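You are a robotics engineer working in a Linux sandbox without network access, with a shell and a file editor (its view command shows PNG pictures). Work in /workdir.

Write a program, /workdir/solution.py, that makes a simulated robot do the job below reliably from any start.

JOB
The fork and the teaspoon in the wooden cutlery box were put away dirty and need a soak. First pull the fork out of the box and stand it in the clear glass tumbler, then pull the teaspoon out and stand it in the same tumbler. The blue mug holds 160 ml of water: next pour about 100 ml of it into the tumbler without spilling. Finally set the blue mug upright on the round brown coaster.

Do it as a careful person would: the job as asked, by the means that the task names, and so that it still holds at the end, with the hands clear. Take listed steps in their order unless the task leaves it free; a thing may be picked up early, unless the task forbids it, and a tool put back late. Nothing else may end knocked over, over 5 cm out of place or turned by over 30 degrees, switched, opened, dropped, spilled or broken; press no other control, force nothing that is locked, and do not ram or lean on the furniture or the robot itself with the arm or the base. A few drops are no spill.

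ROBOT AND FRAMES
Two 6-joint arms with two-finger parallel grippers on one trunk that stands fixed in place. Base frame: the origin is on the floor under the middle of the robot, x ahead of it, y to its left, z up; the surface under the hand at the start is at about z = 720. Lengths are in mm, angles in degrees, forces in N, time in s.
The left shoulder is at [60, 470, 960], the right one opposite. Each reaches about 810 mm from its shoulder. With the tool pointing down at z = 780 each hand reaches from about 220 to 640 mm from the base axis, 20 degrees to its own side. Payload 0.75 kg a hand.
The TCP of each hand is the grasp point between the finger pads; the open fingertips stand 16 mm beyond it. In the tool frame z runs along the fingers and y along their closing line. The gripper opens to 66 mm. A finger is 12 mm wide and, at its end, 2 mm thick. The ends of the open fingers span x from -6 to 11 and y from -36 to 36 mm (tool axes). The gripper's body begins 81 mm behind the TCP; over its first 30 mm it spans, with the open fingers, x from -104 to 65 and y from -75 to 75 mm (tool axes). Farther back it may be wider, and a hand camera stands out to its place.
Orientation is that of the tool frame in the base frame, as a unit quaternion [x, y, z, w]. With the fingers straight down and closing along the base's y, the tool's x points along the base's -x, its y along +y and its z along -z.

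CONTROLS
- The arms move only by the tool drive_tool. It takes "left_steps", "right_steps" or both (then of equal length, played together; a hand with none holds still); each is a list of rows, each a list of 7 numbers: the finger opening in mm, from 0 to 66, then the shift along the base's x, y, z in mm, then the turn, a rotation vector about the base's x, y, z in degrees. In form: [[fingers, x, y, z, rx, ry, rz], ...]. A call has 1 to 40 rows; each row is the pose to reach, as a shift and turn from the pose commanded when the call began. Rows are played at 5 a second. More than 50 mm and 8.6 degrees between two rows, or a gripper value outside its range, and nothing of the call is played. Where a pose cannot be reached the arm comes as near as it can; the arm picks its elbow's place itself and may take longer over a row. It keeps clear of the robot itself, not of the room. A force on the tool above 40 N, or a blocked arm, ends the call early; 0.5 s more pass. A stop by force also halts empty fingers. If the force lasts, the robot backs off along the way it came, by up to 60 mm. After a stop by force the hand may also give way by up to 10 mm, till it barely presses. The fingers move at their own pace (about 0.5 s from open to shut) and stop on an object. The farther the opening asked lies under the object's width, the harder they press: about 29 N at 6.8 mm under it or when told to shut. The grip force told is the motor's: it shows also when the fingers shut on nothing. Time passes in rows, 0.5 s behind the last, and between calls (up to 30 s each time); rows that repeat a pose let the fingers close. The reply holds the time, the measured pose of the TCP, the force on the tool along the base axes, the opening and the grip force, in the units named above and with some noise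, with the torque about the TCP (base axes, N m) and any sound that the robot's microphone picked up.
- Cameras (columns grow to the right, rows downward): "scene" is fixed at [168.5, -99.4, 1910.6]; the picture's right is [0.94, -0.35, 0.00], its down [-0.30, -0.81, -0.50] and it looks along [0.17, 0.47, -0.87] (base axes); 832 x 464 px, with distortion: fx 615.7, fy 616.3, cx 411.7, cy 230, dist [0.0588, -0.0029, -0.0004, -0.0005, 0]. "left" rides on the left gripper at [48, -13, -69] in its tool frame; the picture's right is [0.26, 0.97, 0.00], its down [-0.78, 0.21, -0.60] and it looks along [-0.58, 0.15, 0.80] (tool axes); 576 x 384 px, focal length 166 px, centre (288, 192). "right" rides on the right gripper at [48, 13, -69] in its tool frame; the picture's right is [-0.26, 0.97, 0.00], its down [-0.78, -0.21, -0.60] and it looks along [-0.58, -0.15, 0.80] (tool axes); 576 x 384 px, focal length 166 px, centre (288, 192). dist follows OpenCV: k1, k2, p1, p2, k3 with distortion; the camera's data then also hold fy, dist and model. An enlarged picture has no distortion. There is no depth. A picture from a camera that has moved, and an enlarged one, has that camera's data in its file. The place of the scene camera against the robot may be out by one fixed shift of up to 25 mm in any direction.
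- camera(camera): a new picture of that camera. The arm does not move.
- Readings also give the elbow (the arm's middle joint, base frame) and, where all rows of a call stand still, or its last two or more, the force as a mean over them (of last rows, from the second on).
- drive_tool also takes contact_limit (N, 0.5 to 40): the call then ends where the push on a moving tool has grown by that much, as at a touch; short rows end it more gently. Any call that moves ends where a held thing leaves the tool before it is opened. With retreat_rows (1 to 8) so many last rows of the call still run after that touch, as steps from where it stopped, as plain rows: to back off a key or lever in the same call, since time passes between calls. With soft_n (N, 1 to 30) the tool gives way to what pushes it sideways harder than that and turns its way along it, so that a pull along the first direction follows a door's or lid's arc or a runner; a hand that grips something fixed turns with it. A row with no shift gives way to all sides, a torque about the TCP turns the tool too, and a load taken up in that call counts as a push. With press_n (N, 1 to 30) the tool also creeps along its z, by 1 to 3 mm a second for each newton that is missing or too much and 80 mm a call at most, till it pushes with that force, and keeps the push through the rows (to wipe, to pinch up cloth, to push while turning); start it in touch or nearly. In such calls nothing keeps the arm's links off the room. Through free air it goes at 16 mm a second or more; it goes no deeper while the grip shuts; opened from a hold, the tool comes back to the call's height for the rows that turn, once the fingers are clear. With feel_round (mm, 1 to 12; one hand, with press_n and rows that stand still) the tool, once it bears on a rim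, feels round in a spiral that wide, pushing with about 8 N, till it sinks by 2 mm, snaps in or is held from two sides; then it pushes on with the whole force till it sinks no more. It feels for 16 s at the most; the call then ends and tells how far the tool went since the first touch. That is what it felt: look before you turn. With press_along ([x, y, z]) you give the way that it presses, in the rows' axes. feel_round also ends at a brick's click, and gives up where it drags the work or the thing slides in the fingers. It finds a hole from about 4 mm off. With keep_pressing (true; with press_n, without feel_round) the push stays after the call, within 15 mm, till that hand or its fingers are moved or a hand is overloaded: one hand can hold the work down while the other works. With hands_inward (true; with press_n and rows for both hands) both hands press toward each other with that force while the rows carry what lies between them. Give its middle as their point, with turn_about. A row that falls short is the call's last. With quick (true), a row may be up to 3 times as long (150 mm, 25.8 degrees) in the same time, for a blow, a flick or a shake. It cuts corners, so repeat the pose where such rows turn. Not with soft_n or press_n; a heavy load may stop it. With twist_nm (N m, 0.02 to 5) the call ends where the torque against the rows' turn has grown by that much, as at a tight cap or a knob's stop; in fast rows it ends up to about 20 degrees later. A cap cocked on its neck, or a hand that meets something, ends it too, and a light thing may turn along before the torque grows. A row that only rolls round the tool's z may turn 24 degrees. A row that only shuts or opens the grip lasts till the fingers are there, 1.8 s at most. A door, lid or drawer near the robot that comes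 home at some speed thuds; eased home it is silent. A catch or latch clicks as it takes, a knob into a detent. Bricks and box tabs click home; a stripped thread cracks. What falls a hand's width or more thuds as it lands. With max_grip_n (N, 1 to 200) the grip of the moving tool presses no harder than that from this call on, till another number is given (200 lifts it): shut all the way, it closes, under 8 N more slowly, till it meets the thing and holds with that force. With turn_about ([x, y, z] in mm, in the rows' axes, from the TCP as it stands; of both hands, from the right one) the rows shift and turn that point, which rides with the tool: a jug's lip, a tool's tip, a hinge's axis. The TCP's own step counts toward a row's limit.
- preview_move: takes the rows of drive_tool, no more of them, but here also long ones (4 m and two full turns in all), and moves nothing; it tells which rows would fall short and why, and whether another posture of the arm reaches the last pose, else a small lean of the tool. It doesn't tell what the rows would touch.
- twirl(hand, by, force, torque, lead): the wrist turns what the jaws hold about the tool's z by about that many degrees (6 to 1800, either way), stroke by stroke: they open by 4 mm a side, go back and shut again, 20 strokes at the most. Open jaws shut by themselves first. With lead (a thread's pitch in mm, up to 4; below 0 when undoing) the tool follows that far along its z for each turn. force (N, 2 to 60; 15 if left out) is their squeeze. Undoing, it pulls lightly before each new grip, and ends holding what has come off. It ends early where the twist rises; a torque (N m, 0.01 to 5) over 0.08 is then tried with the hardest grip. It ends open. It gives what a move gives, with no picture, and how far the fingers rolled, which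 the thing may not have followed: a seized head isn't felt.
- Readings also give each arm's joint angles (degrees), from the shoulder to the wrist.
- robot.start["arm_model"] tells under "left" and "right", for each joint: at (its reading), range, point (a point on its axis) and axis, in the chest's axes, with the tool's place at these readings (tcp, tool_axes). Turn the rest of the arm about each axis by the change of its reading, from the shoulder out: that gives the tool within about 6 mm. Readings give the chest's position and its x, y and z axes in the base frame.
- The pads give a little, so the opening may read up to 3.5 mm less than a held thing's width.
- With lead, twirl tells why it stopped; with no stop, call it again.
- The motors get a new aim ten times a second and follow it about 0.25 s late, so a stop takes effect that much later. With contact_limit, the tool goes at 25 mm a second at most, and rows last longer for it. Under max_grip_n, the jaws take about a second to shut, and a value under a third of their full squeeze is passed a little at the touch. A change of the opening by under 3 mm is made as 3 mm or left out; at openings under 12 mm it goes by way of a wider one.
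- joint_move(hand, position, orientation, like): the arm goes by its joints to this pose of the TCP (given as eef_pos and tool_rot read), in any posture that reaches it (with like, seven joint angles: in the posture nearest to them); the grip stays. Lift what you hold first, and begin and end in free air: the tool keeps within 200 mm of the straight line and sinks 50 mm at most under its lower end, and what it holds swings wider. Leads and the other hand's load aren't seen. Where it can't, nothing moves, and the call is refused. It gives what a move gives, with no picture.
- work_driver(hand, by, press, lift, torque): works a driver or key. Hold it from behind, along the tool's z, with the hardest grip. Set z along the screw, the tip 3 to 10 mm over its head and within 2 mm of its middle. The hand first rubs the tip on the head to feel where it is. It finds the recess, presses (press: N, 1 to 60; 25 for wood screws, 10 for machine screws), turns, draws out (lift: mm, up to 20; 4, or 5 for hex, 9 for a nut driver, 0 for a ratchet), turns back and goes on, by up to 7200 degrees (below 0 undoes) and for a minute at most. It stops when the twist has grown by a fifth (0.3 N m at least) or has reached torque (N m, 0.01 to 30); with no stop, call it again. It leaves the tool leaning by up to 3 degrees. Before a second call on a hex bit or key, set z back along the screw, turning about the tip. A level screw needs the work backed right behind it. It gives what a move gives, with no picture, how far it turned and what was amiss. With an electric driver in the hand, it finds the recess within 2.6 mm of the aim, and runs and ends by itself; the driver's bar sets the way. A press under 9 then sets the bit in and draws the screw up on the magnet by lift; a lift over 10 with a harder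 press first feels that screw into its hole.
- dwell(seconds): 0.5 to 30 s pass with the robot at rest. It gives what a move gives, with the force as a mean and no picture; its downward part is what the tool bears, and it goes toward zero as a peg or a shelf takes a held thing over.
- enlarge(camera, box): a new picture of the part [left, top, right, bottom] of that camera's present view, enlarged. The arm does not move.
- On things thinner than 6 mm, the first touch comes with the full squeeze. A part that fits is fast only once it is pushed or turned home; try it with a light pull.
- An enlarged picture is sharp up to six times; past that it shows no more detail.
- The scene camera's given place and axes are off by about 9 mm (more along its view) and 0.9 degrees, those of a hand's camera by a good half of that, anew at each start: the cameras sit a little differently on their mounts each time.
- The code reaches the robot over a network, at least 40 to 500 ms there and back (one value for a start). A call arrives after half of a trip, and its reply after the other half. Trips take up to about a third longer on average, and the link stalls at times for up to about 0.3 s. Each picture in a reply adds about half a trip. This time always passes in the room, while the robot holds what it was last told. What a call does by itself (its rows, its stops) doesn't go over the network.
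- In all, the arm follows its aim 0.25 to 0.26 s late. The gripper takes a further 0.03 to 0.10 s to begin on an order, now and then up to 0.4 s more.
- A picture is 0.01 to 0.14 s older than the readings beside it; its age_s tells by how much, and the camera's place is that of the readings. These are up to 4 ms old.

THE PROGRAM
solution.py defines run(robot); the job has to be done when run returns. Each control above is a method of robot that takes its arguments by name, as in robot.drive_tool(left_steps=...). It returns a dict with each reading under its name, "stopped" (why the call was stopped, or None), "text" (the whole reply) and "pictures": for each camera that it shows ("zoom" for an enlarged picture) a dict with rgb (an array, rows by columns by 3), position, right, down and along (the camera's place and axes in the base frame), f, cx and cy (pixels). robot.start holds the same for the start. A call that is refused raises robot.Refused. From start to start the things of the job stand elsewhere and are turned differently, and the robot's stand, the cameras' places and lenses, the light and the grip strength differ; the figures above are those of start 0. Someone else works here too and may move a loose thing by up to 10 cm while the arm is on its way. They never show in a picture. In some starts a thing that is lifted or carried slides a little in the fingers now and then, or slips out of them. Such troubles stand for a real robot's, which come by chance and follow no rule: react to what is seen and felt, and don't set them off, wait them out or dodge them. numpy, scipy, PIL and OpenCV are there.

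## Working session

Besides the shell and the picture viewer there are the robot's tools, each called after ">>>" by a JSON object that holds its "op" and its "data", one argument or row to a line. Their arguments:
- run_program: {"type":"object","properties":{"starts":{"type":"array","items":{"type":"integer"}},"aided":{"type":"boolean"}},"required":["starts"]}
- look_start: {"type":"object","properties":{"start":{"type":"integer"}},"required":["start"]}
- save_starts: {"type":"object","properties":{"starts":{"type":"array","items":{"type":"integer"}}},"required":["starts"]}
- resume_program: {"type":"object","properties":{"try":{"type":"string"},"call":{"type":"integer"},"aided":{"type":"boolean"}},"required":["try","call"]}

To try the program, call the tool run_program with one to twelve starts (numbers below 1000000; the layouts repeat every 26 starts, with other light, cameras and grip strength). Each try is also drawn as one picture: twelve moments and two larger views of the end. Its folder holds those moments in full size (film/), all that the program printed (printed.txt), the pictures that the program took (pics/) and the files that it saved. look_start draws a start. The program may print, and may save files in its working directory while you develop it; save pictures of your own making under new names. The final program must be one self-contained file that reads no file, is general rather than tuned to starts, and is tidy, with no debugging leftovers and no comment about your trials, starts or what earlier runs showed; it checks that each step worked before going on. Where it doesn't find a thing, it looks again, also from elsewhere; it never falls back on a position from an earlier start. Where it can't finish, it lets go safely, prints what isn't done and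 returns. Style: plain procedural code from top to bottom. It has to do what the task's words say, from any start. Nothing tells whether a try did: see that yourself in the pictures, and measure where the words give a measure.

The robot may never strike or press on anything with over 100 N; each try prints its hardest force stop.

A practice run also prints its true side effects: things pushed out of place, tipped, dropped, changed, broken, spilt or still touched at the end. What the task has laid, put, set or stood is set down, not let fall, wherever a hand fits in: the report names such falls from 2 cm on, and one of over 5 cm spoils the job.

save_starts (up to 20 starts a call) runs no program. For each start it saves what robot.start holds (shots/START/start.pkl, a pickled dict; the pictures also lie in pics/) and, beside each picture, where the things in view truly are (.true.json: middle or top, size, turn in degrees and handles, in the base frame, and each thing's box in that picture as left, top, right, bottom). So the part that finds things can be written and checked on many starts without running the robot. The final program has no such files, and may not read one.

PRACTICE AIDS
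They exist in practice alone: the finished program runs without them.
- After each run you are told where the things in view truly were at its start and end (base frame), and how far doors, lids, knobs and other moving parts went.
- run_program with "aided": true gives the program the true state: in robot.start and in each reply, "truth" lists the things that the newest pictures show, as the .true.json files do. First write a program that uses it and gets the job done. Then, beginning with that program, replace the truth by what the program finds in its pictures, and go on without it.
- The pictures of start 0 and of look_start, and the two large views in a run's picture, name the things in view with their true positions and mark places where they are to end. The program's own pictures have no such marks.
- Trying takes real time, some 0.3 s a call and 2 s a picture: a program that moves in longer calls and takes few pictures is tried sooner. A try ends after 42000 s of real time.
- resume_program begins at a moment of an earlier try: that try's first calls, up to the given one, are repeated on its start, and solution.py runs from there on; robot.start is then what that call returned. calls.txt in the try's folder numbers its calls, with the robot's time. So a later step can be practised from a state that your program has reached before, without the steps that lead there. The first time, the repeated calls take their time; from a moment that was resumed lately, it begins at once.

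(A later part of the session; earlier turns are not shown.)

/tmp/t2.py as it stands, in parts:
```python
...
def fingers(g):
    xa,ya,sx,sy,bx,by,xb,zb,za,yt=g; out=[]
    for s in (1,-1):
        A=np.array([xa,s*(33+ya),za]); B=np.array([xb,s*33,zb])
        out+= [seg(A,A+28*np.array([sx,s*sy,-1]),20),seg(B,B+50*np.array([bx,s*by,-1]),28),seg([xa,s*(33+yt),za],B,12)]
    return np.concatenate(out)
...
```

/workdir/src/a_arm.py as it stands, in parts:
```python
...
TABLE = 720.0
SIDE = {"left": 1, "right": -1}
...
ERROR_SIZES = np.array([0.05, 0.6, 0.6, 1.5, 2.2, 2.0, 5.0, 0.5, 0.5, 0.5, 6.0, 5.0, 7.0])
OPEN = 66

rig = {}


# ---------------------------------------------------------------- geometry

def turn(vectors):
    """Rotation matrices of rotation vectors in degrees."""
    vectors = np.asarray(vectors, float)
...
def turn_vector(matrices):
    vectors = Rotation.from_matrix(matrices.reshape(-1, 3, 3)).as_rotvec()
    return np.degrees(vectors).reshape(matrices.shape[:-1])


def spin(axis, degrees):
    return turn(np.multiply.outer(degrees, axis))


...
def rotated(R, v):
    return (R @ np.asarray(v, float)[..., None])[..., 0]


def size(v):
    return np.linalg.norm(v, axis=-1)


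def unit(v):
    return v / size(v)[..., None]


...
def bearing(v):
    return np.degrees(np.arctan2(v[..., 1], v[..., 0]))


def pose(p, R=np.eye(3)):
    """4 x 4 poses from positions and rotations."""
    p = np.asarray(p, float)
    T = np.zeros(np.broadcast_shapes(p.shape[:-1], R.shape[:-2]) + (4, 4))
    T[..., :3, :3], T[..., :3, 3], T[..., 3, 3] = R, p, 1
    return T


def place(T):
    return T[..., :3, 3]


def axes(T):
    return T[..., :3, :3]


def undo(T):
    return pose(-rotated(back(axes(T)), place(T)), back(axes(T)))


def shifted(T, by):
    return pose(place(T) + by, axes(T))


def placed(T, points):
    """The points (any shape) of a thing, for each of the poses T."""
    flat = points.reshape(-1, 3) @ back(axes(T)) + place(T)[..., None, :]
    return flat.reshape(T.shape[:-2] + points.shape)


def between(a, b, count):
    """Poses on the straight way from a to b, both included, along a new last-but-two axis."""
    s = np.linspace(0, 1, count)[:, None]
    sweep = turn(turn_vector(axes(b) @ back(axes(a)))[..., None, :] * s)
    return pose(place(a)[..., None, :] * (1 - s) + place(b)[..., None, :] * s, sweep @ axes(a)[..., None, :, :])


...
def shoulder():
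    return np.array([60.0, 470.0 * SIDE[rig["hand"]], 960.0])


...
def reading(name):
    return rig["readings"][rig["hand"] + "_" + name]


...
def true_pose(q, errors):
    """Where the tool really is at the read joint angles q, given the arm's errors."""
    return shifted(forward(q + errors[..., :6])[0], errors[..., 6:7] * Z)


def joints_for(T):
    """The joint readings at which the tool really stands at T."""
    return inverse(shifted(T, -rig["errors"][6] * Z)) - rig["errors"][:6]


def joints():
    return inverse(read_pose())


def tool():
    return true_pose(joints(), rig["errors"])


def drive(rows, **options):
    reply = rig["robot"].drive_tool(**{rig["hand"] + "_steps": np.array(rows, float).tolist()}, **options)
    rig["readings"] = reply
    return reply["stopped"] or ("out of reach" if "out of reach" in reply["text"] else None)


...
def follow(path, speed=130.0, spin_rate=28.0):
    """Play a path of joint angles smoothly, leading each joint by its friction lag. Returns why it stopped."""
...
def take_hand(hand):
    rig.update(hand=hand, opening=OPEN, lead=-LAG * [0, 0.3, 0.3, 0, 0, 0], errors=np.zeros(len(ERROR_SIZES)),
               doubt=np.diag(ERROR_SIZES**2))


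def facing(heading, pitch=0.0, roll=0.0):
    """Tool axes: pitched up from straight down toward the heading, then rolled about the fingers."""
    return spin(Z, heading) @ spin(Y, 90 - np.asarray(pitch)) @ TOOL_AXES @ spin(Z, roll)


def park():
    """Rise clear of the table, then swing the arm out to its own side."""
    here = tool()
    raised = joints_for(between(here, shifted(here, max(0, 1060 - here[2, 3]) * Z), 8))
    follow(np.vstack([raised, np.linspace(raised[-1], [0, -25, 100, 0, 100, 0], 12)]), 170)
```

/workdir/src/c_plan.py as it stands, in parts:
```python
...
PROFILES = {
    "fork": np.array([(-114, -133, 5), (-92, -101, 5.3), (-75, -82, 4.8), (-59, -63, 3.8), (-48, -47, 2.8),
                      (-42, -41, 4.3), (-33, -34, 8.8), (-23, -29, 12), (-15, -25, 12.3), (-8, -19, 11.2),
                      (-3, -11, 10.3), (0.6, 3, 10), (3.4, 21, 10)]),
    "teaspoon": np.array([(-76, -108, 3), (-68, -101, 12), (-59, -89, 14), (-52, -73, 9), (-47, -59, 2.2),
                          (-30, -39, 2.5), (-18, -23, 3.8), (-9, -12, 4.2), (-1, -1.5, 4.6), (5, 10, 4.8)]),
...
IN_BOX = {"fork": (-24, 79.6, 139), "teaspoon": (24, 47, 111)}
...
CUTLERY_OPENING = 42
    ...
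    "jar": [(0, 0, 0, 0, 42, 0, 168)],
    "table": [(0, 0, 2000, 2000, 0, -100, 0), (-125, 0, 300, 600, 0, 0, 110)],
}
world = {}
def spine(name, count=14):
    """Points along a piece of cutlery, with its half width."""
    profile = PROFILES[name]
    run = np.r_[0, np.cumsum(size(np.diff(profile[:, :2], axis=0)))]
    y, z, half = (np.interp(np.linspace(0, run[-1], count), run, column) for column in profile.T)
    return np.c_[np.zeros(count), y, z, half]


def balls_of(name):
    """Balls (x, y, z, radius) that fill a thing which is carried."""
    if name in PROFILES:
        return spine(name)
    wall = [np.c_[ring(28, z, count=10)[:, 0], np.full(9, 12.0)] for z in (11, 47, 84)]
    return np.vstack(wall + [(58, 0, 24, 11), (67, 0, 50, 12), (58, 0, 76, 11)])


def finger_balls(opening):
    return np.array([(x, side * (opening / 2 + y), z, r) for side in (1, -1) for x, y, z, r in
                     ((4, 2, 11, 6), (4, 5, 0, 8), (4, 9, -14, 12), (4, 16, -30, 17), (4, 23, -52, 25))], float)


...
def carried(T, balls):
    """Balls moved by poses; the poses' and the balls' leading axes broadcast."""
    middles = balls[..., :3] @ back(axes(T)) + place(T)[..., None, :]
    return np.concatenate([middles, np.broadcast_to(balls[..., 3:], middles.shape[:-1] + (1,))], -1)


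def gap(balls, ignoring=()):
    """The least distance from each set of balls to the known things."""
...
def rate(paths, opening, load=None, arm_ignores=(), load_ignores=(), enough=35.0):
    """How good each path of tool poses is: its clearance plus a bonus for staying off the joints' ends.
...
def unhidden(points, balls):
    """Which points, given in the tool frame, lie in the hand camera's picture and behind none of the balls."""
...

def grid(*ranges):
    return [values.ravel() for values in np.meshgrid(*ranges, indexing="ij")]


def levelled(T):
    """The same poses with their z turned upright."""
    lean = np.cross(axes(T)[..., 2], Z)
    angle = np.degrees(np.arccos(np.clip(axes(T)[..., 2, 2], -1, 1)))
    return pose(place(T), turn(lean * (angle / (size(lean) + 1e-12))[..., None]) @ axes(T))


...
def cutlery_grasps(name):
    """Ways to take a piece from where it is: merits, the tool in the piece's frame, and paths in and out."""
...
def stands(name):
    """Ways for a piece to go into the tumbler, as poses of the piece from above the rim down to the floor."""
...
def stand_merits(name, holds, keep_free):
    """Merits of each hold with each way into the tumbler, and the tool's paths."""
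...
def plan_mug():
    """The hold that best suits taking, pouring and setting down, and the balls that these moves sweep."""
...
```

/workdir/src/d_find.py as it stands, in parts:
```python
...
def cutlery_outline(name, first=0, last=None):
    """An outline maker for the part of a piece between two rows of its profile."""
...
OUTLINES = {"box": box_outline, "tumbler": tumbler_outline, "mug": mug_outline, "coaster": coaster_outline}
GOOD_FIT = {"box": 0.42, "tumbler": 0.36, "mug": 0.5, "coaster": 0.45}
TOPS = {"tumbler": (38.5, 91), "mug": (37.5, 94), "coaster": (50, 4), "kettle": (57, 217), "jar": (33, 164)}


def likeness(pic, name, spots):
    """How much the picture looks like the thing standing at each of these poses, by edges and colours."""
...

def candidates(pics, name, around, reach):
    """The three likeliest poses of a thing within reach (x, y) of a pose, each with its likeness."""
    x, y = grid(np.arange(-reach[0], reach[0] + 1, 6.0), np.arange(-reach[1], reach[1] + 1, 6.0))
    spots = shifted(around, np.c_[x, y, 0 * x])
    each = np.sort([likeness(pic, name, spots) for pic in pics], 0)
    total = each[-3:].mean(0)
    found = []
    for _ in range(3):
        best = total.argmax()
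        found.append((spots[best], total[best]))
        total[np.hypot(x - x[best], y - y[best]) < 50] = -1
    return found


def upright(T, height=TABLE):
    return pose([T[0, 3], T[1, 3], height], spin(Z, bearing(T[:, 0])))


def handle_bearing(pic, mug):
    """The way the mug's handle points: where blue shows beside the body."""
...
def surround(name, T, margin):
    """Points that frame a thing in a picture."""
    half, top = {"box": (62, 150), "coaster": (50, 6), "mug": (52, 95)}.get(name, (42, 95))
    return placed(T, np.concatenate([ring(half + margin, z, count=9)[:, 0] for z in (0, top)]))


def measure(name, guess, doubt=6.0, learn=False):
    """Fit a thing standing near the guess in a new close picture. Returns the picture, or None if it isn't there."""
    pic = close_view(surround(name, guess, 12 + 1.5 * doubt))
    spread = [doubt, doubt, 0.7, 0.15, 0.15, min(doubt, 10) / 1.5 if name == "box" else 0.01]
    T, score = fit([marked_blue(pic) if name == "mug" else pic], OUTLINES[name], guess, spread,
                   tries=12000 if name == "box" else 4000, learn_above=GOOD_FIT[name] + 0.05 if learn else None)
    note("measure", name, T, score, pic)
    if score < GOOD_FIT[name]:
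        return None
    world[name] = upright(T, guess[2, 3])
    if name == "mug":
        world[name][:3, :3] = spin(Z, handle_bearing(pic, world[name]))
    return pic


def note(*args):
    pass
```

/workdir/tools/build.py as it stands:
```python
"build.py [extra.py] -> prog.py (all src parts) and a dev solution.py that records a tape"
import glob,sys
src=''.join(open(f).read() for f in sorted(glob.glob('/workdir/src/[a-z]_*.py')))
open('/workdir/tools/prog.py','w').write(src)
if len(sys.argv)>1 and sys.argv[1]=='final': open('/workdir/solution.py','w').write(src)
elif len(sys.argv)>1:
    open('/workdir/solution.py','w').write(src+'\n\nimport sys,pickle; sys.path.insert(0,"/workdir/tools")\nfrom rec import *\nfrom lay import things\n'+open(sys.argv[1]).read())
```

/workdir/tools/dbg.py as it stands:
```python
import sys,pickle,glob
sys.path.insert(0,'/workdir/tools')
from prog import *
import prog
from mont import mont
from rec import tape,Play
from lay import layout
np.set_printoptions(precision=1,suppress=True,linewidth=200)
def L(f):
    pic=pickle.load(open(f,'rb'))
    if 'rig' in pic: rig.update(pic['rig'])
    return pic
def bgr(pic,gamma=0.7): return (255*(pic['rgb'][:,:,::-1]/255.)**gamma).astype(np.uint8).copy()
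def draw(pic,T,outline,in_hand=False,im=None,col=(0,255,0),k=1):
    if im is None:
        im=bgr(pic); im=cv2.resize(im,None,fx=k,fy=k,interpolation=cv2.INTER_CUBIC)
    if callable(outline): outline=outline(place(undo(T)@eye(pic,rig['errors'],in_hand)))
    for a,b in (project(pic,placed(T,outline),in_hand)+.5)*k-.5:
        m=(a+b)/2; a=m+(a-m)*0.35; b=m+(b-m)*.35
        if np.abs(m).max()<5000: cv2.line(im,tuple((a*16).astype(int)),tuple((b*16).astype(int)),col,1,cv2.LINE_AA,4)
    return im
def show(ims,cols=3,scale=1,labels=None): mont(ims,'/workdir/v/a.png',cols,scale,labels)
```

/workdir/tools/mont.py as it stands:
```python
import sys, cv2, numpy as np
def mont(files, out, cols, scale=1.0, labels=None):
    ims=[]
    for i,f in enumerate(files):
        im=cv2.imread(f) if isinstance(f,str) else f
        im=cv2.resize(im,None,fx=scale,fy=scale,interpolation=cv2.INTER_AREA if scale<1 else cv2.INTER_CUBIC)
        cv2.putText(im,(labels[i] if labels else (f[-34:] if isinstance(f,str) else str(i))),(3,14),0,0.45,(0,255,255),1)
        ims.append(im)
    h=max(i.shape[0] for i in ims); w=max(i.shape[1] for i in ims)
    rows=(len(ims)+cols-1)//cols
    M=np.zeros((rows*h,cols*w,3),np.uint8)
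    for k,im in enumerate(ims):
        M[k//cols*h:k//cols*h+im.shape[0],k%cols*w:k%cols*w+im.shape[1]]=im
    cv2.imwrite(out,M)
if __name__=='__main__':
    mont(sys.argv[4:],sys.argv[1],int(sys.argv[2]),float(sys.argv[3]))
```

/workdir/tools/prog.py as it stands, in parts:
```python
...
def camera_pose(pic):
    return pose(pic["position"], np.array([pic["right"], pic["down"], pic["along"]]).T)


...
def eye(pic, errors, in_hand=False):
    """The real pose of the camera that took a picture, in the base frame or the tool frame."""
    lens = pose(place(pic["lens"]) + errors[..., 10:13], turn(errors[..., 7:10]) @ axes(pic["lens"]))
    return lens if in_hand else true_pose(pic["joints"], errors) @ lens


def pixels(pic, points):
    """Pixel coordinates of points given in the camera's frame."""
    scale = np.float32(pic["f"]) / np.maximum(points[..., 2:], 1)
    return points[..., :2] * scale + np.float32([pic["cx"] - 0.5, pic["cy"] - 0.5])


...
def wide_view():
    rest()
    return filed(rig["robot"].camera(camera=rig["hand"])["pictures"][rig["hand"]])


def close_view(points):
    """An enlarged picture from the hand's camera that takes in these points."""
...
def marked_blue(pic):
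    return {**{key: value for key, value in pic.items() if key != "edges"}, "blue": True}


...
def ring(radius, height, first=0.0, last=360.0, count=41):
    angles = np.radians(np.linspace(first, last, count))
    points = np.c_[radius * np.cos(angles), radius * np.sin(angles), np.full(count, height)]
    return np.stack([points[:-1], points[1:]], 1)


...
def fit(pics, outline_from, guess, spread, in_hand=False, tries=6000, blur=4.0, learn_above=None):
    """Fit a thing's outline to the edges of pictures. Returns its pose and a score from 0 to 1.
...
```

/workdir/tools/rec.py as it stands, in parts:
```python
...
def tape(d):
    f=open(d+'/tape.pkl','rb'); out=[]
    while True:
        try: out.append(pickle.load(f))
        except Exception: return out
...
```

```bash
cd /workdir && python3 - <<'E'
p='src/a_arm.py'; s=open(p).read()
s=s.replace('''rig = {}

''','''rig = {}


class Trouble(Exception):
    """A step of the job did not work."""

''',1)
s=s.replace('''               doubt=np.diag(ERROR_SIZES**2))''','''               doubt=np.diag(ERROR_SIZES**2), held=None, hold=None)''')
open(p,'w').write(s)

p='src/c_plan.py'; s=open(p).read()
s=s.replace('''    "table": [''','''    "uncharted": [(0, 0, 2000, 2000, 0, 0, 225)],
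    "table": [''')
s=s.replace('''def grid(*ranges):''','''def load_balls():
    return carried(undo(rig["hold"]), balls_of(rig["held"])) if rig["held"] else None


def blinds():
    """The balls that hide a part of the hand camera's view."""
    return np.vstack([finger_balls(rig["opening"])] + ([load_balls()] if rig["held"] else []))


def grid(*ranges):''')
open(p,'w').write(s)

p='src/d_find.py'; s=open(p).read()
a=s.index('def candidates'); b=s.index('def upright')
s=s[:a]+'''def candidates(pics, name, around, reach, slack=1):
    """The three likeliest poses of a thing within reach (x, y) of a pose, each with its likeness.

    The pictures may disagree by slack steps of the search.
    """
    xs, ys = (np.arange(-half, half + 1, 6.0) for half in reach)
    x, y = grid(xs, ys)
    spots = shifted(around, np.c_[x, y, 0 * x])
    maps = []
    for pic in pics:
        tops = placed(undo(true_pose(pic["joints"], rig["errors"])), place(spots) + TOPS[name][1] * Z)
        maps.append(np.float32(likeness(pic, name, spots) * unhidden(tops, blinds())).reshape(len(xs), -1))
    spread = np.sort([cv2.dilate(one, np.ones((2 * slack + 1,) * 2, np.uint8)) for one in maps], 0)
    total = (0.8 * spread[-2:].mean(0) + 0.2 * np.max(maps, 0)).ravel()
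    found = []
    for _ in range(3):
        best = total.argmax()
        found.append((spots[best], total[best]))
        total[np.hypot(x - x[best], y - y[best]) < 60] = -1
    return found


'''+s[b:]
s=s.replace('''TOPS = {"tumbler"''','''TOPS = {"box": (52, 95), "tumbler"''').replace(''' "kettle": (57, 217), "jar": (33, 164)}''','''
        "kettle": (57, 217), "jar": (33, 164)}''')
a=s.index('def measure'); b=s.index('def note')
s=s[:a]+'''def in_view(outline_from, T):
    """An outline maker that leaves out what the fingers and their load hide of a thing at T in the tool frame."""
    def visible(viewer):
        pieces = outline_from(viewer)
        seen = unhidden(placed(T, pieces[:, 0]), blinds())
        return pieces[seen] if seen.mean() > 0.3 else pieces
    return visible


def measure(name, guess, doubt=6.0, learn=False):
    """Fit a thing standing near the guess in a new close picture. Returns the picture, or None if it isn't there."""
    pic = close_view(surround(name, guess, 12 + 1.5 * doubt))
    spread = [doubt, doubt, 0.7, 0.15, 0.15, min(doubt, 10) / 1.5 if name == "box" else 0.01]
    T, score = fit([marked_blue(pic) if name == "mug" else pic], in_view(OUTLINES[name], undo(tool()) @ guess),
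                   guess, spread, tries=12000 if name == "box" else 4000,
                   learn_above=GOOD_FIT[name] + 0.05 if learn else None)
    note("measure", name, T, score, pic, guess)
    if score < GOOD_FIT[name]:
        return None
    world[name] = upright(T, guess[2, 3])
    if name == "mug":
        world[name][:3, :3] = spin(Z, handle_bearing(pic, world[name]))
    return pic


'''+s[b:]
open(p,'w').write(s)
E
cat > src/e_moves.py <<'E'


# ---------------------------------------------------------------- moving and looking

def play(path, speed, spin_rate):
    stopped = follow(path, speed, spin_rate)
    if stopped:
        raise Trouble("a move ended early: " + stopped)


def grip(opening, **options):
    rig["opening"] = opening
    drive([[opening, 0, 0, 0, 0, 0, 0]] * 2, **options)


def pace():
    return (70.0, 16.0) if rig["held"] == "mug" else (140.0, 30.0)


def ways_to(goal):
    """Arched ways from here to a tool pose, each with its merit. A held mug stays level."""
    u = np.linspace(0, 1, 25)
    s = (u * u * (3 - 2 * u))[:, None]
    direct = true_pose(joints() * (1 - s) + joints_for(goal) * s, rig["errors"])
    if rig["held"] == "mug":
        direct = between(direct, levelled(direct @ undo(rig["hold"])) @ rig["hold"], 5)[
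            np.arange(25), np.minimum(np.minimum(np.arange(25), 24 - np.arange(25)), 4)]
    rise, inward = grid([0, 30, 60, 100, 150, 210], [0, 50, 110, -60])
    home = unit((shoulder() - place(direct)) * [1, 1, 0])
    ways = shifted(direct, np.sin(np.pi * u)[:, None] * (rise[:, None, None] * Z + inward[:, None, None] * home))
    merits = rate(ways[:, 1:-1, None], rig["opening"], load_balls(), enough=45).mean(1)
    jerky = np.abs(np.diff(joints_for(ways), axis=1)).max((1, 2)) > 28
    return ways, merits - 1000 * jerky - 0.02 * np.hypot(rise, inward)


def travel(goal):
    ways, merits = ways_to(goal)
    if merits.max() < -60:
        raise Trouble("there is no free way for the arm")
    play(joints_for(ways[merits.argmax(), 1:]), *pace())


def slide(goal, speed=50.0, within=None):
    """Go straight to a tool pose, and creep after it until the tool is within so many millimetres."""
    play(joints_for(between(tool(), goal, 9)[1:]), speed, pace()[1])
    for _ in range(3 if within else 0):
        if size(place(tool()) - place(goal)) < within:
            break
        play(joints_for(goal)[None], 10.0, 4.0)


def vantage(name, T, avoid=(), near=None):
    """A tool pose with a free, slanting view of a thing, close to a posture and unlike those to avoid."""
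    chance = np.random.default_rng(len(avoid))
    heading, pitch, roll, up, across, distance = chance.uniform(-1, 1, (6, 2500))
    middle = place(T) + 0.7 * TOPS[name][1] * Z
    if rig["held"] == "mug":
        R = spin(Z, 180 * heading) @ axes(rig["hold"])
    else:
        R = facing(bearing(middle - shoulder()) + 60 * heading, 28 + 34 * pitch, 105 * roll)
    rays = rotated(R, unit(np.c_[0.3 * up - 0.08, across * (1.1 if rig["held"] else 0.4), np.ones(len(up))]))
    eyes = middle - rays * (300 + 80 * distance)[:, None]
    poses = pose(eyes - rotated(R, place(rig["lens"])), R)
    merit = rate(poses[:, None], rig["opening"], load_balls(), enough=45)
    poses, eyes, rays, distance, merit = (values[merit > 25] for values in (poses, eyes, rays, distance, merit))
    if not len(poses):
        raise Trouble("there is no place from which to see the " + name)
    points = placed(T, ring(TOPS[name][0] + 8, TOPS[name][1], count=11)[:, 0])
    sight = points[:, None] + (eyes[:, None, None] - points[:, None]) * np.linspace(0.05, 0.8, 10)[:, None]
    seen = unhidden(placed(undo(poses), points), blinds()) & (
        gap(np.concatenate([sight, 0 * sight[..., :1]], -1), [name, "uncharted", *PROFILES]) > 0)
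    slant = np.degrees(np.arccos(-rays[:, 2]))
    q = joints_for(poses)
    merit = (0.5 * merit + 150 * seen.mean(1) - 0.8 * np.abs(slant - (40 if name == "box" else 28)) - 5 * distance
             - 0.15 * size(q - (joints() if near is None else joints_for(near))))
    for other in avoid:
        merit += 0.6 * np.minimum(size(q - joints_for(other)), 85)
    for best in np.argsort(-merit)[:12]:
        if ways_to(poses[best])[1].max() > 0:
            break
    return poses[best]


def locate(name, guesses=None, doubt=6.0, near=None, learn=False):
    """Measure where a thing stands. Where it isn't at a guess, search wide pictures and look from elsewhere."""
    guesses, missed, used = guesses or [(world[name], 1.0)], [], []
    for _ in range(8):
        guess = max(guesses, key=lambda g: g[1] * 0.4**sum(size(place(g[0]) - m) < 25 for m in missed))[0]
        used.append(vantage(name, guess, used if missed and size(place(guess) - missed[-1]) < 25 else (), near))
        travel(used[-1])
        pic = measure(name, guess, doubt, learn)
        if pic is not None:
            return pic
        missed.append(place(guess))
        guesses, doubt = guesses + candidates([wide_view()], name, guess, (132, 132)), max(doubt, 10)
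    raise Trouble("the %s was not found" % name)


def survey():
    """Calibrate the hand's camera on its own fingers, and take wide pictures of the table from above."""
    grip(OPEN)
    pic = wide_view()
    rig["lens"] = pic["lens"]
    fit([pic], finger_outline, np.eye(4), [0.3, 0.3, 0.3, 0.1, 0.1, 0.1], True, learn_above=0.5)
    pics = []
    for inward, radius, pitch in ((-20, 290, -5), (10, 290, -8), (28, 270, 10), (48, 260, -10), (62, 270, -8),
                                  (70, 300, 10), (55, 380, -10)):
        heading = -SIDE[rig["hand"]] * inward
        T = pose(shoulder() * [1, 1, 0] + spin(Z, heading) @ [radius, 0, 1100], facing(heading, pitch))
        play(np.linspace(joints(), joints_for(T), 8)[1:], 170, 30)
        pics.append(wide_view())
    return pics


def guesses_in(pics, name, slack):
    middle = pose([430, 470 if rig["hand"] == "left" else -190, TABLE])
    return candidates(pics, name, middle, (264, 480), slack)


def chart_table():
    """Choose the arm that has the things before it, calibrate it on the box, and find everything else."""
    for hand in ("left", "right"):
        take_hand(hand)
        park()
    for hand in ("right", "left", "right"):
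        take_hand(hand)
        pics = survey()
        note("hand", [guesses_in(pics, name, 3)[0][1] for name in ("mug", "coaster", "box")], pics)
        if np.mean([guesses_in(pics, name, 3)[0][1] for name in ("mug", "coaster")]) > 0.45:
            break
        park()
    world.update(table=pose(TABLE * Z), uncharted=pose(TABLE * Z))
    locate("box", guesses_in(pics, "box", 3), 18, learn=True)
    used = [tool()]
    for _ in range(3):
        world["wall"] = world["box"]
        used.append(vantage("box", world["box"], used))
        travel(used[-1])
        measure("box", world["box"], 12, learn=True)
    world["wall"] = world["box"]
    for name in ("kettle", "jar", "mug", "tumbler", "coaster"):
        spot, likely = guesses_in(pics, name, 1)[0]
        note("likely", name, spot, likely)
        if likely > 0.36:
            world[name] = spot
    del world["uncharted"]
    for name in ("coaster", "mug", "tumbler"):
        locate(name, guesses_in(pics, name, 1), 10)
    for name in PROFILES:
        world[name] = world["box"] @ pose(IN_BOX[name])
E
cat > src/f_job.py <<'E'


# ---------------------------------------------------------------- the fork and the teaspoon

ABOVE_BOX = {"fork": 4, "teaspoon": 6}


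def sight_in_box(name):
    """Fit the part of a piece that stands out of the box."""
    guess = world[name]
    pic = close_view(placed(guess, np.concatenate([spine(name)[6:, :3] + [x, 0, z] for x in (-30, 30) for z in (-20, 20)])))
    T, score = fit([pic], in_view(cutlery_outline(name, ABOVE_BOX[name]), undo(tool()) @ guess), guess,
                   [2.5, 2, 2, 1.5, 2, 2.5])
    note("piece", name, T, score, pic, guess)
    return T, score


def sight_in_hand():
    """Fit the held piece in the fingers."""
    name, guess = rig["held"], undo(rig["hold"])
    pic = close_view(placed(tool() @ guess, np.concatenate([spine(name)[:, :3] + [x, 0, 0] for x in (-35, 35)])))
    T, score = fit([pic], in_view(cutlery_outline(name), guess), guess, [2.5, 1, 3, 3, 6, 3], True)
    note("held", name, T, score, pic, guess)
    return T, score


def take_piece(name, keep_free):
    merit, holds, way_in, way_out = cutlery_grasps(name)
    top = np.argsort(-merit)[:30]
    best = top[(merit[top] + stand_merits(name, holds[top], keep_free)[0].max(1)).argmax()]
    note("grasp", name, merit[best], joints_for(way_in[best, -1]))
    locate("box", near=way_in[best, 0])
    for piece in PROFILES:
        if piece == name or name == "fork":
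            world[piece] = world["box"] @ pose(IN_BOX[piece])
    sight_in_box(name)
    grip(CUTLERY_OPENING)
    travel(world[name] @ holds[best] @ pose([0, 0, -60]))
    T, score = sight_in_box(name)
    if score > 0.4:
        world[name] = T
    slide(world[name] @ holds[best], 40, 1.5)
    note("snap", "at " + name, world[name], name)
    grip(0)
    note("snap", "gripped " + name, world[name], name)
    rig.update(held=name, hold=undo(world.pop(name)) @ tool())
    slide(shifted(tool(), place(way_out[best, -1]) - place(way_out[best, 0])), 60)
    sight_in_hand()


def stand_piece(name, keep_free):
    merits, paths = stand_merits(name, rig["hold"][None], keep_free)
    locate("tumbler", near=paths[0, merits.argmax(), 0])
    merits, paths = stand_merits(name, rig["hold"][None], keep_free)
    path = paths[0, merits.argmax()]
    note("stand", name, merits.max(), joints_for(path[-1]))
    travel(path[0])
    T, score = sight_in_hand()
    note("snap", "over", world["tumbler"], "tumbler")
    slide(path[-1], 50, 2.0)
    note("snap", "down", world["tumbler"], "tumbler")
    world[name] = tool() @ undo(rig["hold"])
    rig.update(held=None, hold=None)
    grip(36)
    note("snap", "open", world["tumbler"], "tumbler")
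    slide(tool() @ pose([0, 0, -60]), 50)
    note("snap", "away", world["tumbler"], "tumbler")


def run(robot):
    rig.update(robot=robot, readings=robot.start)
    chart_table()
    for name in PROFILES:
        keep_free = plan_mug()[1]
        take_piece(name, keep_free)
        stand_piece(name, keep_free)
    park()
E
cat > v/dev.py <<'E'
N=[0]
def keep(pic,tag,**kw):
    N[0]+=1; d={k:v for k,v in pic.items() if isinstance(k,str) and k not in('tones','edges')}
    pickle.dump(dict(d,rig={k:v for k,v in rig.items() if k not in('robot','readings')},world=dict(world),**kw),open('%02d_%s.pkl'%(N[0],tag.replace(' ','_')),'wb')); return pic
LOG=open('log.txt','w')
def say(*a): print(*a,file=LOG,flush=True)
def note(kind,*a):
    head='%3d c%d t%d %s'%(N[0]+1,rig['robot'].n,rig['readings']['time_s'],kind)
    if kind in('measure','piece','held'):
        name,T,sc,pic,guess=a; keep(pic,kind+'_'+name,T=T,guess=guess,name=name,kind=kind,score=sc); d=undo(guess)@T
        say(head,name,'%.2f'%sc,place(T),'moved',place(d),turn_vector(axes(d)),rig['errors'][1:7] if name=='box' else '')
    elif kind=='hand':
        say(head,np.round(a[0],2).tolist()); [keep(p,'survey') for p in a[1]]
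    elif kind=='likely': say(head,a[0],place(a[1]),'%.2f'%a[2])
    elif kind=='snap':
        tag,T,name=a
        if SNAP: keep(wide_view(),tag,T=T,name=name,kind='snap'); keep(rig['robot'].enlarge(camera='scene',box=scene_box(place(T)+(0 if name in PROFILES else 90)*Z))['pictures']['zoom'],'scene')
        say(head,tag,place(tool()),'w',reading('grip_width'))
    else: say(head,*a)
SNAP=True
def scene_box(p,half=70):
    pic=rig['robot'].start['pictures']['scene']; u,v=pixels(pic,placed(undo(camera_pose(pic)),p))
    u=np.clip(u,half*1.5,832-half*1.5); v=np.clip(v,half,464-half)
    return [int(u-half*1.5),int(v-half),int(u+half*1.5),int(v+half)]
_run=run
def run(robot):
    import time; t=time.process_time()
    try: _run(Rec(robot))
    finally: say('cpu %.0f'%(time.process_time()-t))
E
python3 tools/build.py v/dev.py
```

```text
(no output)
```

>>> {"op": "run_program", "data": {
  "starts": [3]
}}

```text
start 3: the program crashed; ended at 109 s after 71 calls; force stops 1, the hardest at 40 N; side effects: fork is still touched; picture: runs/017_start3/film.png
truly, at the start (base frame, mm): fork middle [623.0, -145.0, 804.0], turned 89.0 degrees; tumbler middle [276.0, -129.0, 766.0], turned 14.0 degrees; teaspoon middle [670.0, -159.0, 784.0], turned -92.0 degrees; mug middle [352.0, 88.0, 767.0], turned -93.0 degrees; coaster middle [416.0, -98.0, 723.0], turned -16.0 degrees; kettle lid middle [390.0, -317.0, 935.0], turned to -0.0 degrees (shut 0.0, open 82.0); lid middle [481.0, 153.0, 873.0], turned -81.0 degrees; kettle middle [366.0, -329.0, 835.0], turned -151.0 degrees; coffee jar middle [481.0, 153.0, 801.0], turned -81.0 degrees; lid middle [513.0, 293.0, 930.0], turned -91.0 degrees; kettle switch middle [300.0, -366.0, 757.0], turned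 to -0.0 degrees (shut 0.0, open 14.0); kettle base middle [392.0, -314.0, 730.0], turned -91.0 degrees; mug middle [333.0, 268.0, 767.0], turned -91.0 degrees; water bottle middle [513.0, 293.0, 826.0], turned -91.0 degrees; sugar bowl lid middle [626.0, 111.0, 796.0], turned -71.0 degrees; sugar bowl middle [626.0, 111.0, 752.0], turned -71.0 degrees
truly, at the end (base frame, mm): fork middle [610.0, -104.0, 912.0], turned 81.0 degrees; tumbler middle [276.0, -129.0, 766.0], turned 14.0 degrees; teaspoon middle [669.0, -157.0, 784.0], turned -95.0 degrees; mug middle [352.0, 88.0, 767.0], turned -93.0 degrees; coaster middle [416.0, -98.0, 723.0], turned -16.0 degrees; cutlery box middle [644.0, -166.0, 767.0], turned -93.0 degrees; sugar bowl lid middle [626.0, 111.0, 796.0], turned -71.0 degrees; lid middle [481.0, 153.0, 873.0], turned -81.0 degrees; sugar bowl middle [626.0, 111.0, 752.0], turned -71.0 degrees; coffee jar middle [481.0, 153.0, 801.0], turned -81.0 degrees; lid middle [513.0, 293.0, 930.0], turned -91.0 degrees; kettle lid middle [390.0, -317.0, 935.0], turned to -0.0 degrees (shut 0.0, open 82.0); lid middle [638.0, 271.0, 827.0], turned -86.0 degrees; tea tin middle [638.0, 271.0, 776.0], turned -86.0 degrees; water bottle middle [513.0, 293.0, 826.0], turned -91.0 degrees; kettle middle [366.0, -329.0, 835.0], turned -151.0 degrees
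truly, parts that move: kettle lid turns from 0 (shut) to 82 (open) degrees: -0 at the start, -0 to -0 on the way, -0 at the end; kettle switch turns from 0 (shut) to 14 (open) degrees: -0 at the start, -0 to -0 on the way, -0 at the end
   [71 t=109] ['stops so far: 1, the hardest at 40 N', 'stopped in row 3 (right hand): the force on the tool passed its limit at 40 N (the readings are from after the stop); the commanded pose is now the measured one']
Traceback (most recent call last):
  File "solution.py", line 1060, in run
    try: _run(Rec(robot))
         ~~~~^^^^^^^^^^^^
  File "solution.py", line 1026, in run
    stand_piece(name, keep_free)
    ~~~~~~~~~~~^^^^^^^^^^^^^^^^^
  File "solution.py", line 1003, in stand_piece
    locate("tumbler", near=paths[0, merits.argmax(), 0])
    ~~~~~~^^^^^^^^^^^^^^^^^^^^^^^^^^^^^^^^^^^^^^^^^^^^^^
  File "solution.py", line 890, in locate
    travel(used[-1])
    ~~~~~~^^^^^^^^^^
  File "solution.py", line 840, in travel
    play(joints_for(ways[merits.argmax(), 1:]), *pace())
    ~~~~^^^^^^^^^^^^^^^^^^^^^^^^^^^^^^^^^^^^^^^^^^^^^^^^
  File "solution.py", line 808, in play
    raise Trouble("a move ended early: " + stopped)
<run_path>.Trouble: a move ended early: stopped in row 3 (right hand): the force on the tool passed its limit at 40 N (the readings are from after the stop); the commanded pose is now the measured one
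```

```bash
cd /workdir && cat runs/017_start3/log.txt; cat > tools/look.py <<'E'
"look.py dir cols scale n1 n2 ... : saved pictures with the fitted outlines"
import sys; sys.path.insert(0,'/workdir/tools')
from dbg import *
d=sys.argv[1]; ims=[];lab=[]
d=d if '/' in d else '/workdir/runs/'+d
ns=[k for a in sys.argv[4:] for k in (range(int(a.split('-')[0]),int(a.split('-')[-1])+1))]
for n in ns:
    f=glob.glob('%s/%02d_*.pkl'%(d,n))[0]; p=L(f); k=p.get('kind'); im=bgr(p)
    if k=='measure': im=draw(p,p['T'],OUTLINES[p['name']])
    elif k in('piece','held') and p['name'] in PROFILES: im=draw(p,p['T'],cutlery_outline(p['name']),k=='held')
    elif k=='held': im=draw(p,p['T'],mug_outline,True)
    if im.shape[1]>600: im=cv2.resize(im,(576,int(576*im.shape[0]/im.shape[1])),interpolation=cv2.INTER_AREA)
    ims.append(im); lab.append(f.split('/')[-1][:-4]+(' %.2f'%p['score'] if 'score' in p else ''))
show(ims,int(sys.argv[2]),float(sys.argv[3]),lab)
E
python3 tools/look.py 017_start3 3 0.8 14-22
```

```text
  1 c26 t30 hand [0.8299999833106995, 0.8899999856948853, 0.7200000286102295]
  8 c29 t40 measure box 0.62 [ 644.  -149.9  720. ] moved [-50.   -7.9  -0. ] [-0.  -0.  -0.4] [0.3 0.1 1.7 1.1 0.4 0.5]
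  9 c32 t46 measure box 0.60 [ 641.4 -152.7  719.2] moved [-2.6 -2.9 -0.8] [ 0.1 -0.1  2.3] [ 0.1  0.1  1.7  1.9 -0.4  0.8]
 10 c35 t51 measure box 0.64 [ 640.  -152.3  719.8] moved [-1.4  0.4 -0.2] [ 0. -0.  0.] [ 0.1  0.1  1.7  1.8 -0.7  1.3]
 11 c38 t57 measure box 0.70 [ 638.9 -160.1  720.6] moved [-1.3 -7.8  0.6] [ 0.1 -0.1 -2.7] [0.  0.4 1.4 2.7 1.1 2.6]
 12 c38 t57 likely kettle [ 382. -310.  720.] 0.76
 12 c38 t57 likely jar [478. 170. 720.] 0.77
 12 c38 t57 likely mug [346. 116. 720.] 0.93
 12 c38 t57 likely tumbler [ 268. -118.  720.] 1.07
 12 c38 t57 likely coaster [412. -88. 720.] 0.95
 12 c41 t65 measure coaster 0.65 [403.2 -89.8 721. ] moved [-8.8 -1.8  1. ] [-0.  -0.1 -0. ] 
 13 c44 t70 measure mug 0.52 [337.6 110.1 722.2] moved [-8.4 -5.9  2.2] [ 0.1 -0.1 -0. ] 
 14 c47 t74 measure tumbler 0.61 [ 263.1 -122.8  720.5] moved [-4.9 -4.8  0.5] [ 0.1 -0.2  0. ] 
 15 c47 t74 grasp fork 21.078433325806962 [  46.7   55.9   56.9  -68.8   44.  -103.3]
 15 c50 t81 measure box 0.72 [ 635.1 -160.3  719.4] moved [-3.8 -0.3 -0.6] [0.  0.  0.5] [0.  0.4 1.4 2.7 1.1 2.6]
 16 c52 t82 piece fork 0.70 [612.8 -80.6 858.9] moved [ 1.2 -0.  -0.1] [ 0.2 -0.7 -2.1] 
 17 c56 t92 piece fork 0.63 [608.2 -80.4 860. ] moved [-3.3  0.2  1. ] [ 1.5 -0.5 -1.6] 
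 18 c60 t99 snap at fork [603.5 -81.1 856. ] w 42.1
 20 c64 t101 snap gripped fork [606.2 -82.5 858.1] w 3.8
 22 c70 t107 held fork 0.30 [ 3.6  0.  -0.5] moved [-0.5 -1.4  1.4] [  1.1 -15.6   7.7] 
cpu 18
```

View /workdir/v/a.png

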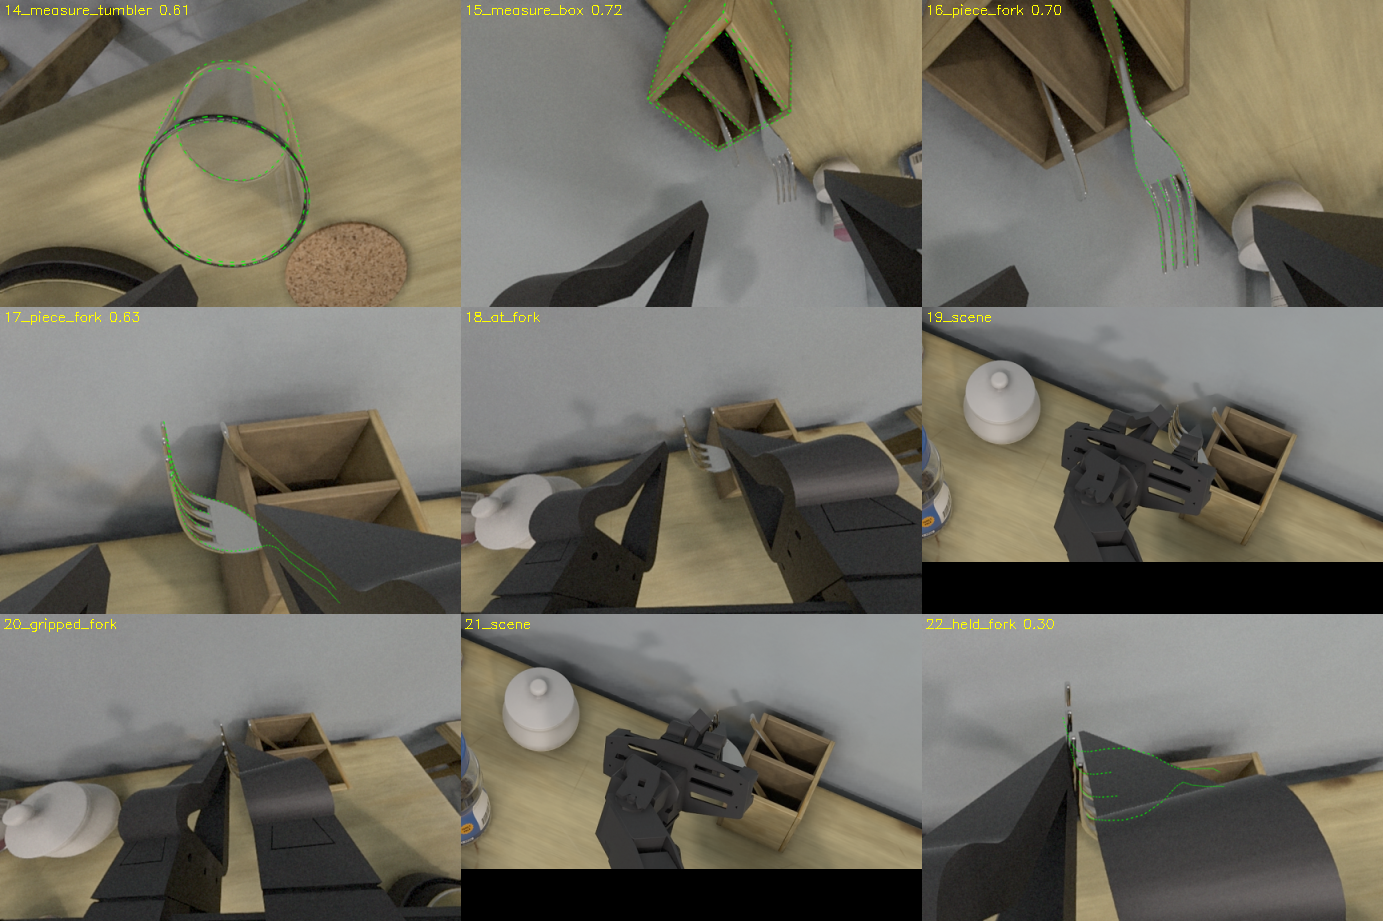

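```bash
cd /workdir && cat > tools/calls.py <<'E'
import sys; sys.path.insert(0,'/workdir/tools')
from dbg import *
t=tape('/workdir/runs/'+sys.argv[1]); h=sys.argv[4] if len(sys.argv)>4 else 'right'
for i in range(int(sys.argv[2]),min(len(t),int(sys.argv[3])+1)):
    n,k,r=t[i]
    if isinstance(r,str): print(i,n,r); continue
    if h+'_force' not in r: continue
    rows=np.array(k.get(h+'_steps',[[0]*7]))
    print(i,n[:5],'t%.0f'%r['time_s'],len(rows),rows[-1],np.array(r[h+'_eef_pos']),'F',np.array(r[h+'_force']),'w',r[h+'_grip_width'],np.array(r[h+'_joint angles'])[[0,1,3,4,5,6]].round())
E
python3 tools/calls.py 017_start3 52 71; python3 - <<'E'
import sys; sys.path.insert(0,'/workdir/tools')
from dbg import *
t=tape('/workdir/runs/017_start3'); print(np.array(t[71][1]['right_steps'])[:8]); print(t[71][2]['text'][:300])
E
```

```text
53 drive t84 2 [42.  0.  0.  0.  0.  0.  0.] [ 579.  -173.1  940. ] F [-15.7  -7.5  -0.3] w 42.1 [ 26.  29.  80.  19.  36. -57.]
54 drive t92 33 [  42.   -20.7  113.5  -48.2 -104.1  -41.4   79.4] [561.3 -63.5 891.2] F [-14.5 -18.2   3.4] w 42.1 [ 52.  48.  67. -70.  50. -97.]
55 dwell t93 1 [0 0 0 0 0 0 0] [561.3 -63.5 891.3] F [-14.6 -17.4   3.7] w 42.1 [ 52.  48.  67. -70.  50. -97.]
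57 drive t96 11 [ 42.   48.4  -8.6 -30.    1.1  -0.7  -1.8] [607.8 -67.8 861.4] F [-18.9 -21.7   4. ] w 42.1 [ 48.  57.  55. -69.  48. -99.]
58 drive t97 3 [42.  -0.2 -3.2 13.3 -0.3 -0.9 -0.2] [608.5 -71.9 860.2] F [14.  17.4 -3.8] w 42.1 [ 48.  57.  56. -70.  49. -99.]
59 drive t98 3 [42.  -3.6  6.1  2.6  1.5  0.3  0.4] [606.5 -69.4 858.3] F [14.1 17.1 -6.1] w 42.1 [ 48.  57.  56. -69.  48. -98.]
60 drive t99 3 [42.   3.4 -3.7  3.3 -0.9 -0.6  0.2] [607.3 -70.4 858.6] F [12.1 14.8 -6.3] w 42.1 [ 48.  57.  56. -69.  48. -99.]
61 dwell t100 1 [0 0 0 0 0 0 0] [607.3 -70.4 858.6] F [11.9 15.6 -5.7] w 42.1 [ 48.  57.  56. -69.  48. -99.]
64 drive t102 2 [0. 0. 0. 0. 0. 0. 0.] [609.9 -71.8 860.7] F [4.6 4.9 0.6] w 3.8 [  48.   57.   56.  -70.   48. -100.]
65 dwell t102 1 [0 0 0 0 0 0 0] [609.9 -71.8 860.7] F [4.9 4.5 0.5] w 3.8 [  48.   57.   56.  -70.   48. -100.]
68 drive t106 15 [  0.   -3.6  28.2 105.1  -0.9   0.   -0.7] [609.  -41.2 979.9] F [11.  13.7  3.9] w 3.0 [  50.   57.   32.  -56.   62. -122.]
69 dwell t107 1 [0 0 0 0 0 0 0] [608.9 -41.1 979.8] F [5.2 5.2 3.1] w 3.0 [  50.   57.   32.  -56.   61. -122.]
71 drive t109 40 [   0.  -325.9 -192.4   42.  -105.2  -19.   137.8] [603.8 -43.  980. ] F [-23.4 -29.6  -4.1] w 3.0 [  50.   56.   34.  -55.   62. -121.]
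[[  0.   -6.1  -1.8  18.    1.9  -0.   -0.2]
 [  0.  -11.2  -5.8  32.1   3.4   0.   -0.6]
 [  0.  -17.3 -11.3  41.1   5.2   0.8  -1.8]
 [  0.  -22.5 -16.2  49.    7.8   1.5  -3. ]
 [  0.  -26.8 -22.3  56.4  10.6   2.3  -4.5]
 [  0.  -32.4 -27.   63.2  13.6   3.2  -6. ]
 [  0.  -38.4 -31.1  69.3  16.8   4.1  -7.7]
 [  0.  -44.9 -35.4  75.1  20.2   5.2  -9.5]]
time_s: 109.0
left_eef_pos: [293.3, 467.8, 1131.0]
left_tool_rot: [0.001, 0.999, -0.001, 0.041]
left_force: [0.5, -0.8, -0.4]
left_ft_torque: [0.06, 0.02, 0.07]
left_grip_width: 65.9
left_finger_force: 0.1
left_joint angles: [0.5, -25.2, 0.0, 101.1, 0.0, 99.4, 0.4]
left_elbow: [-14.1, 470.9, 1257.1]
```

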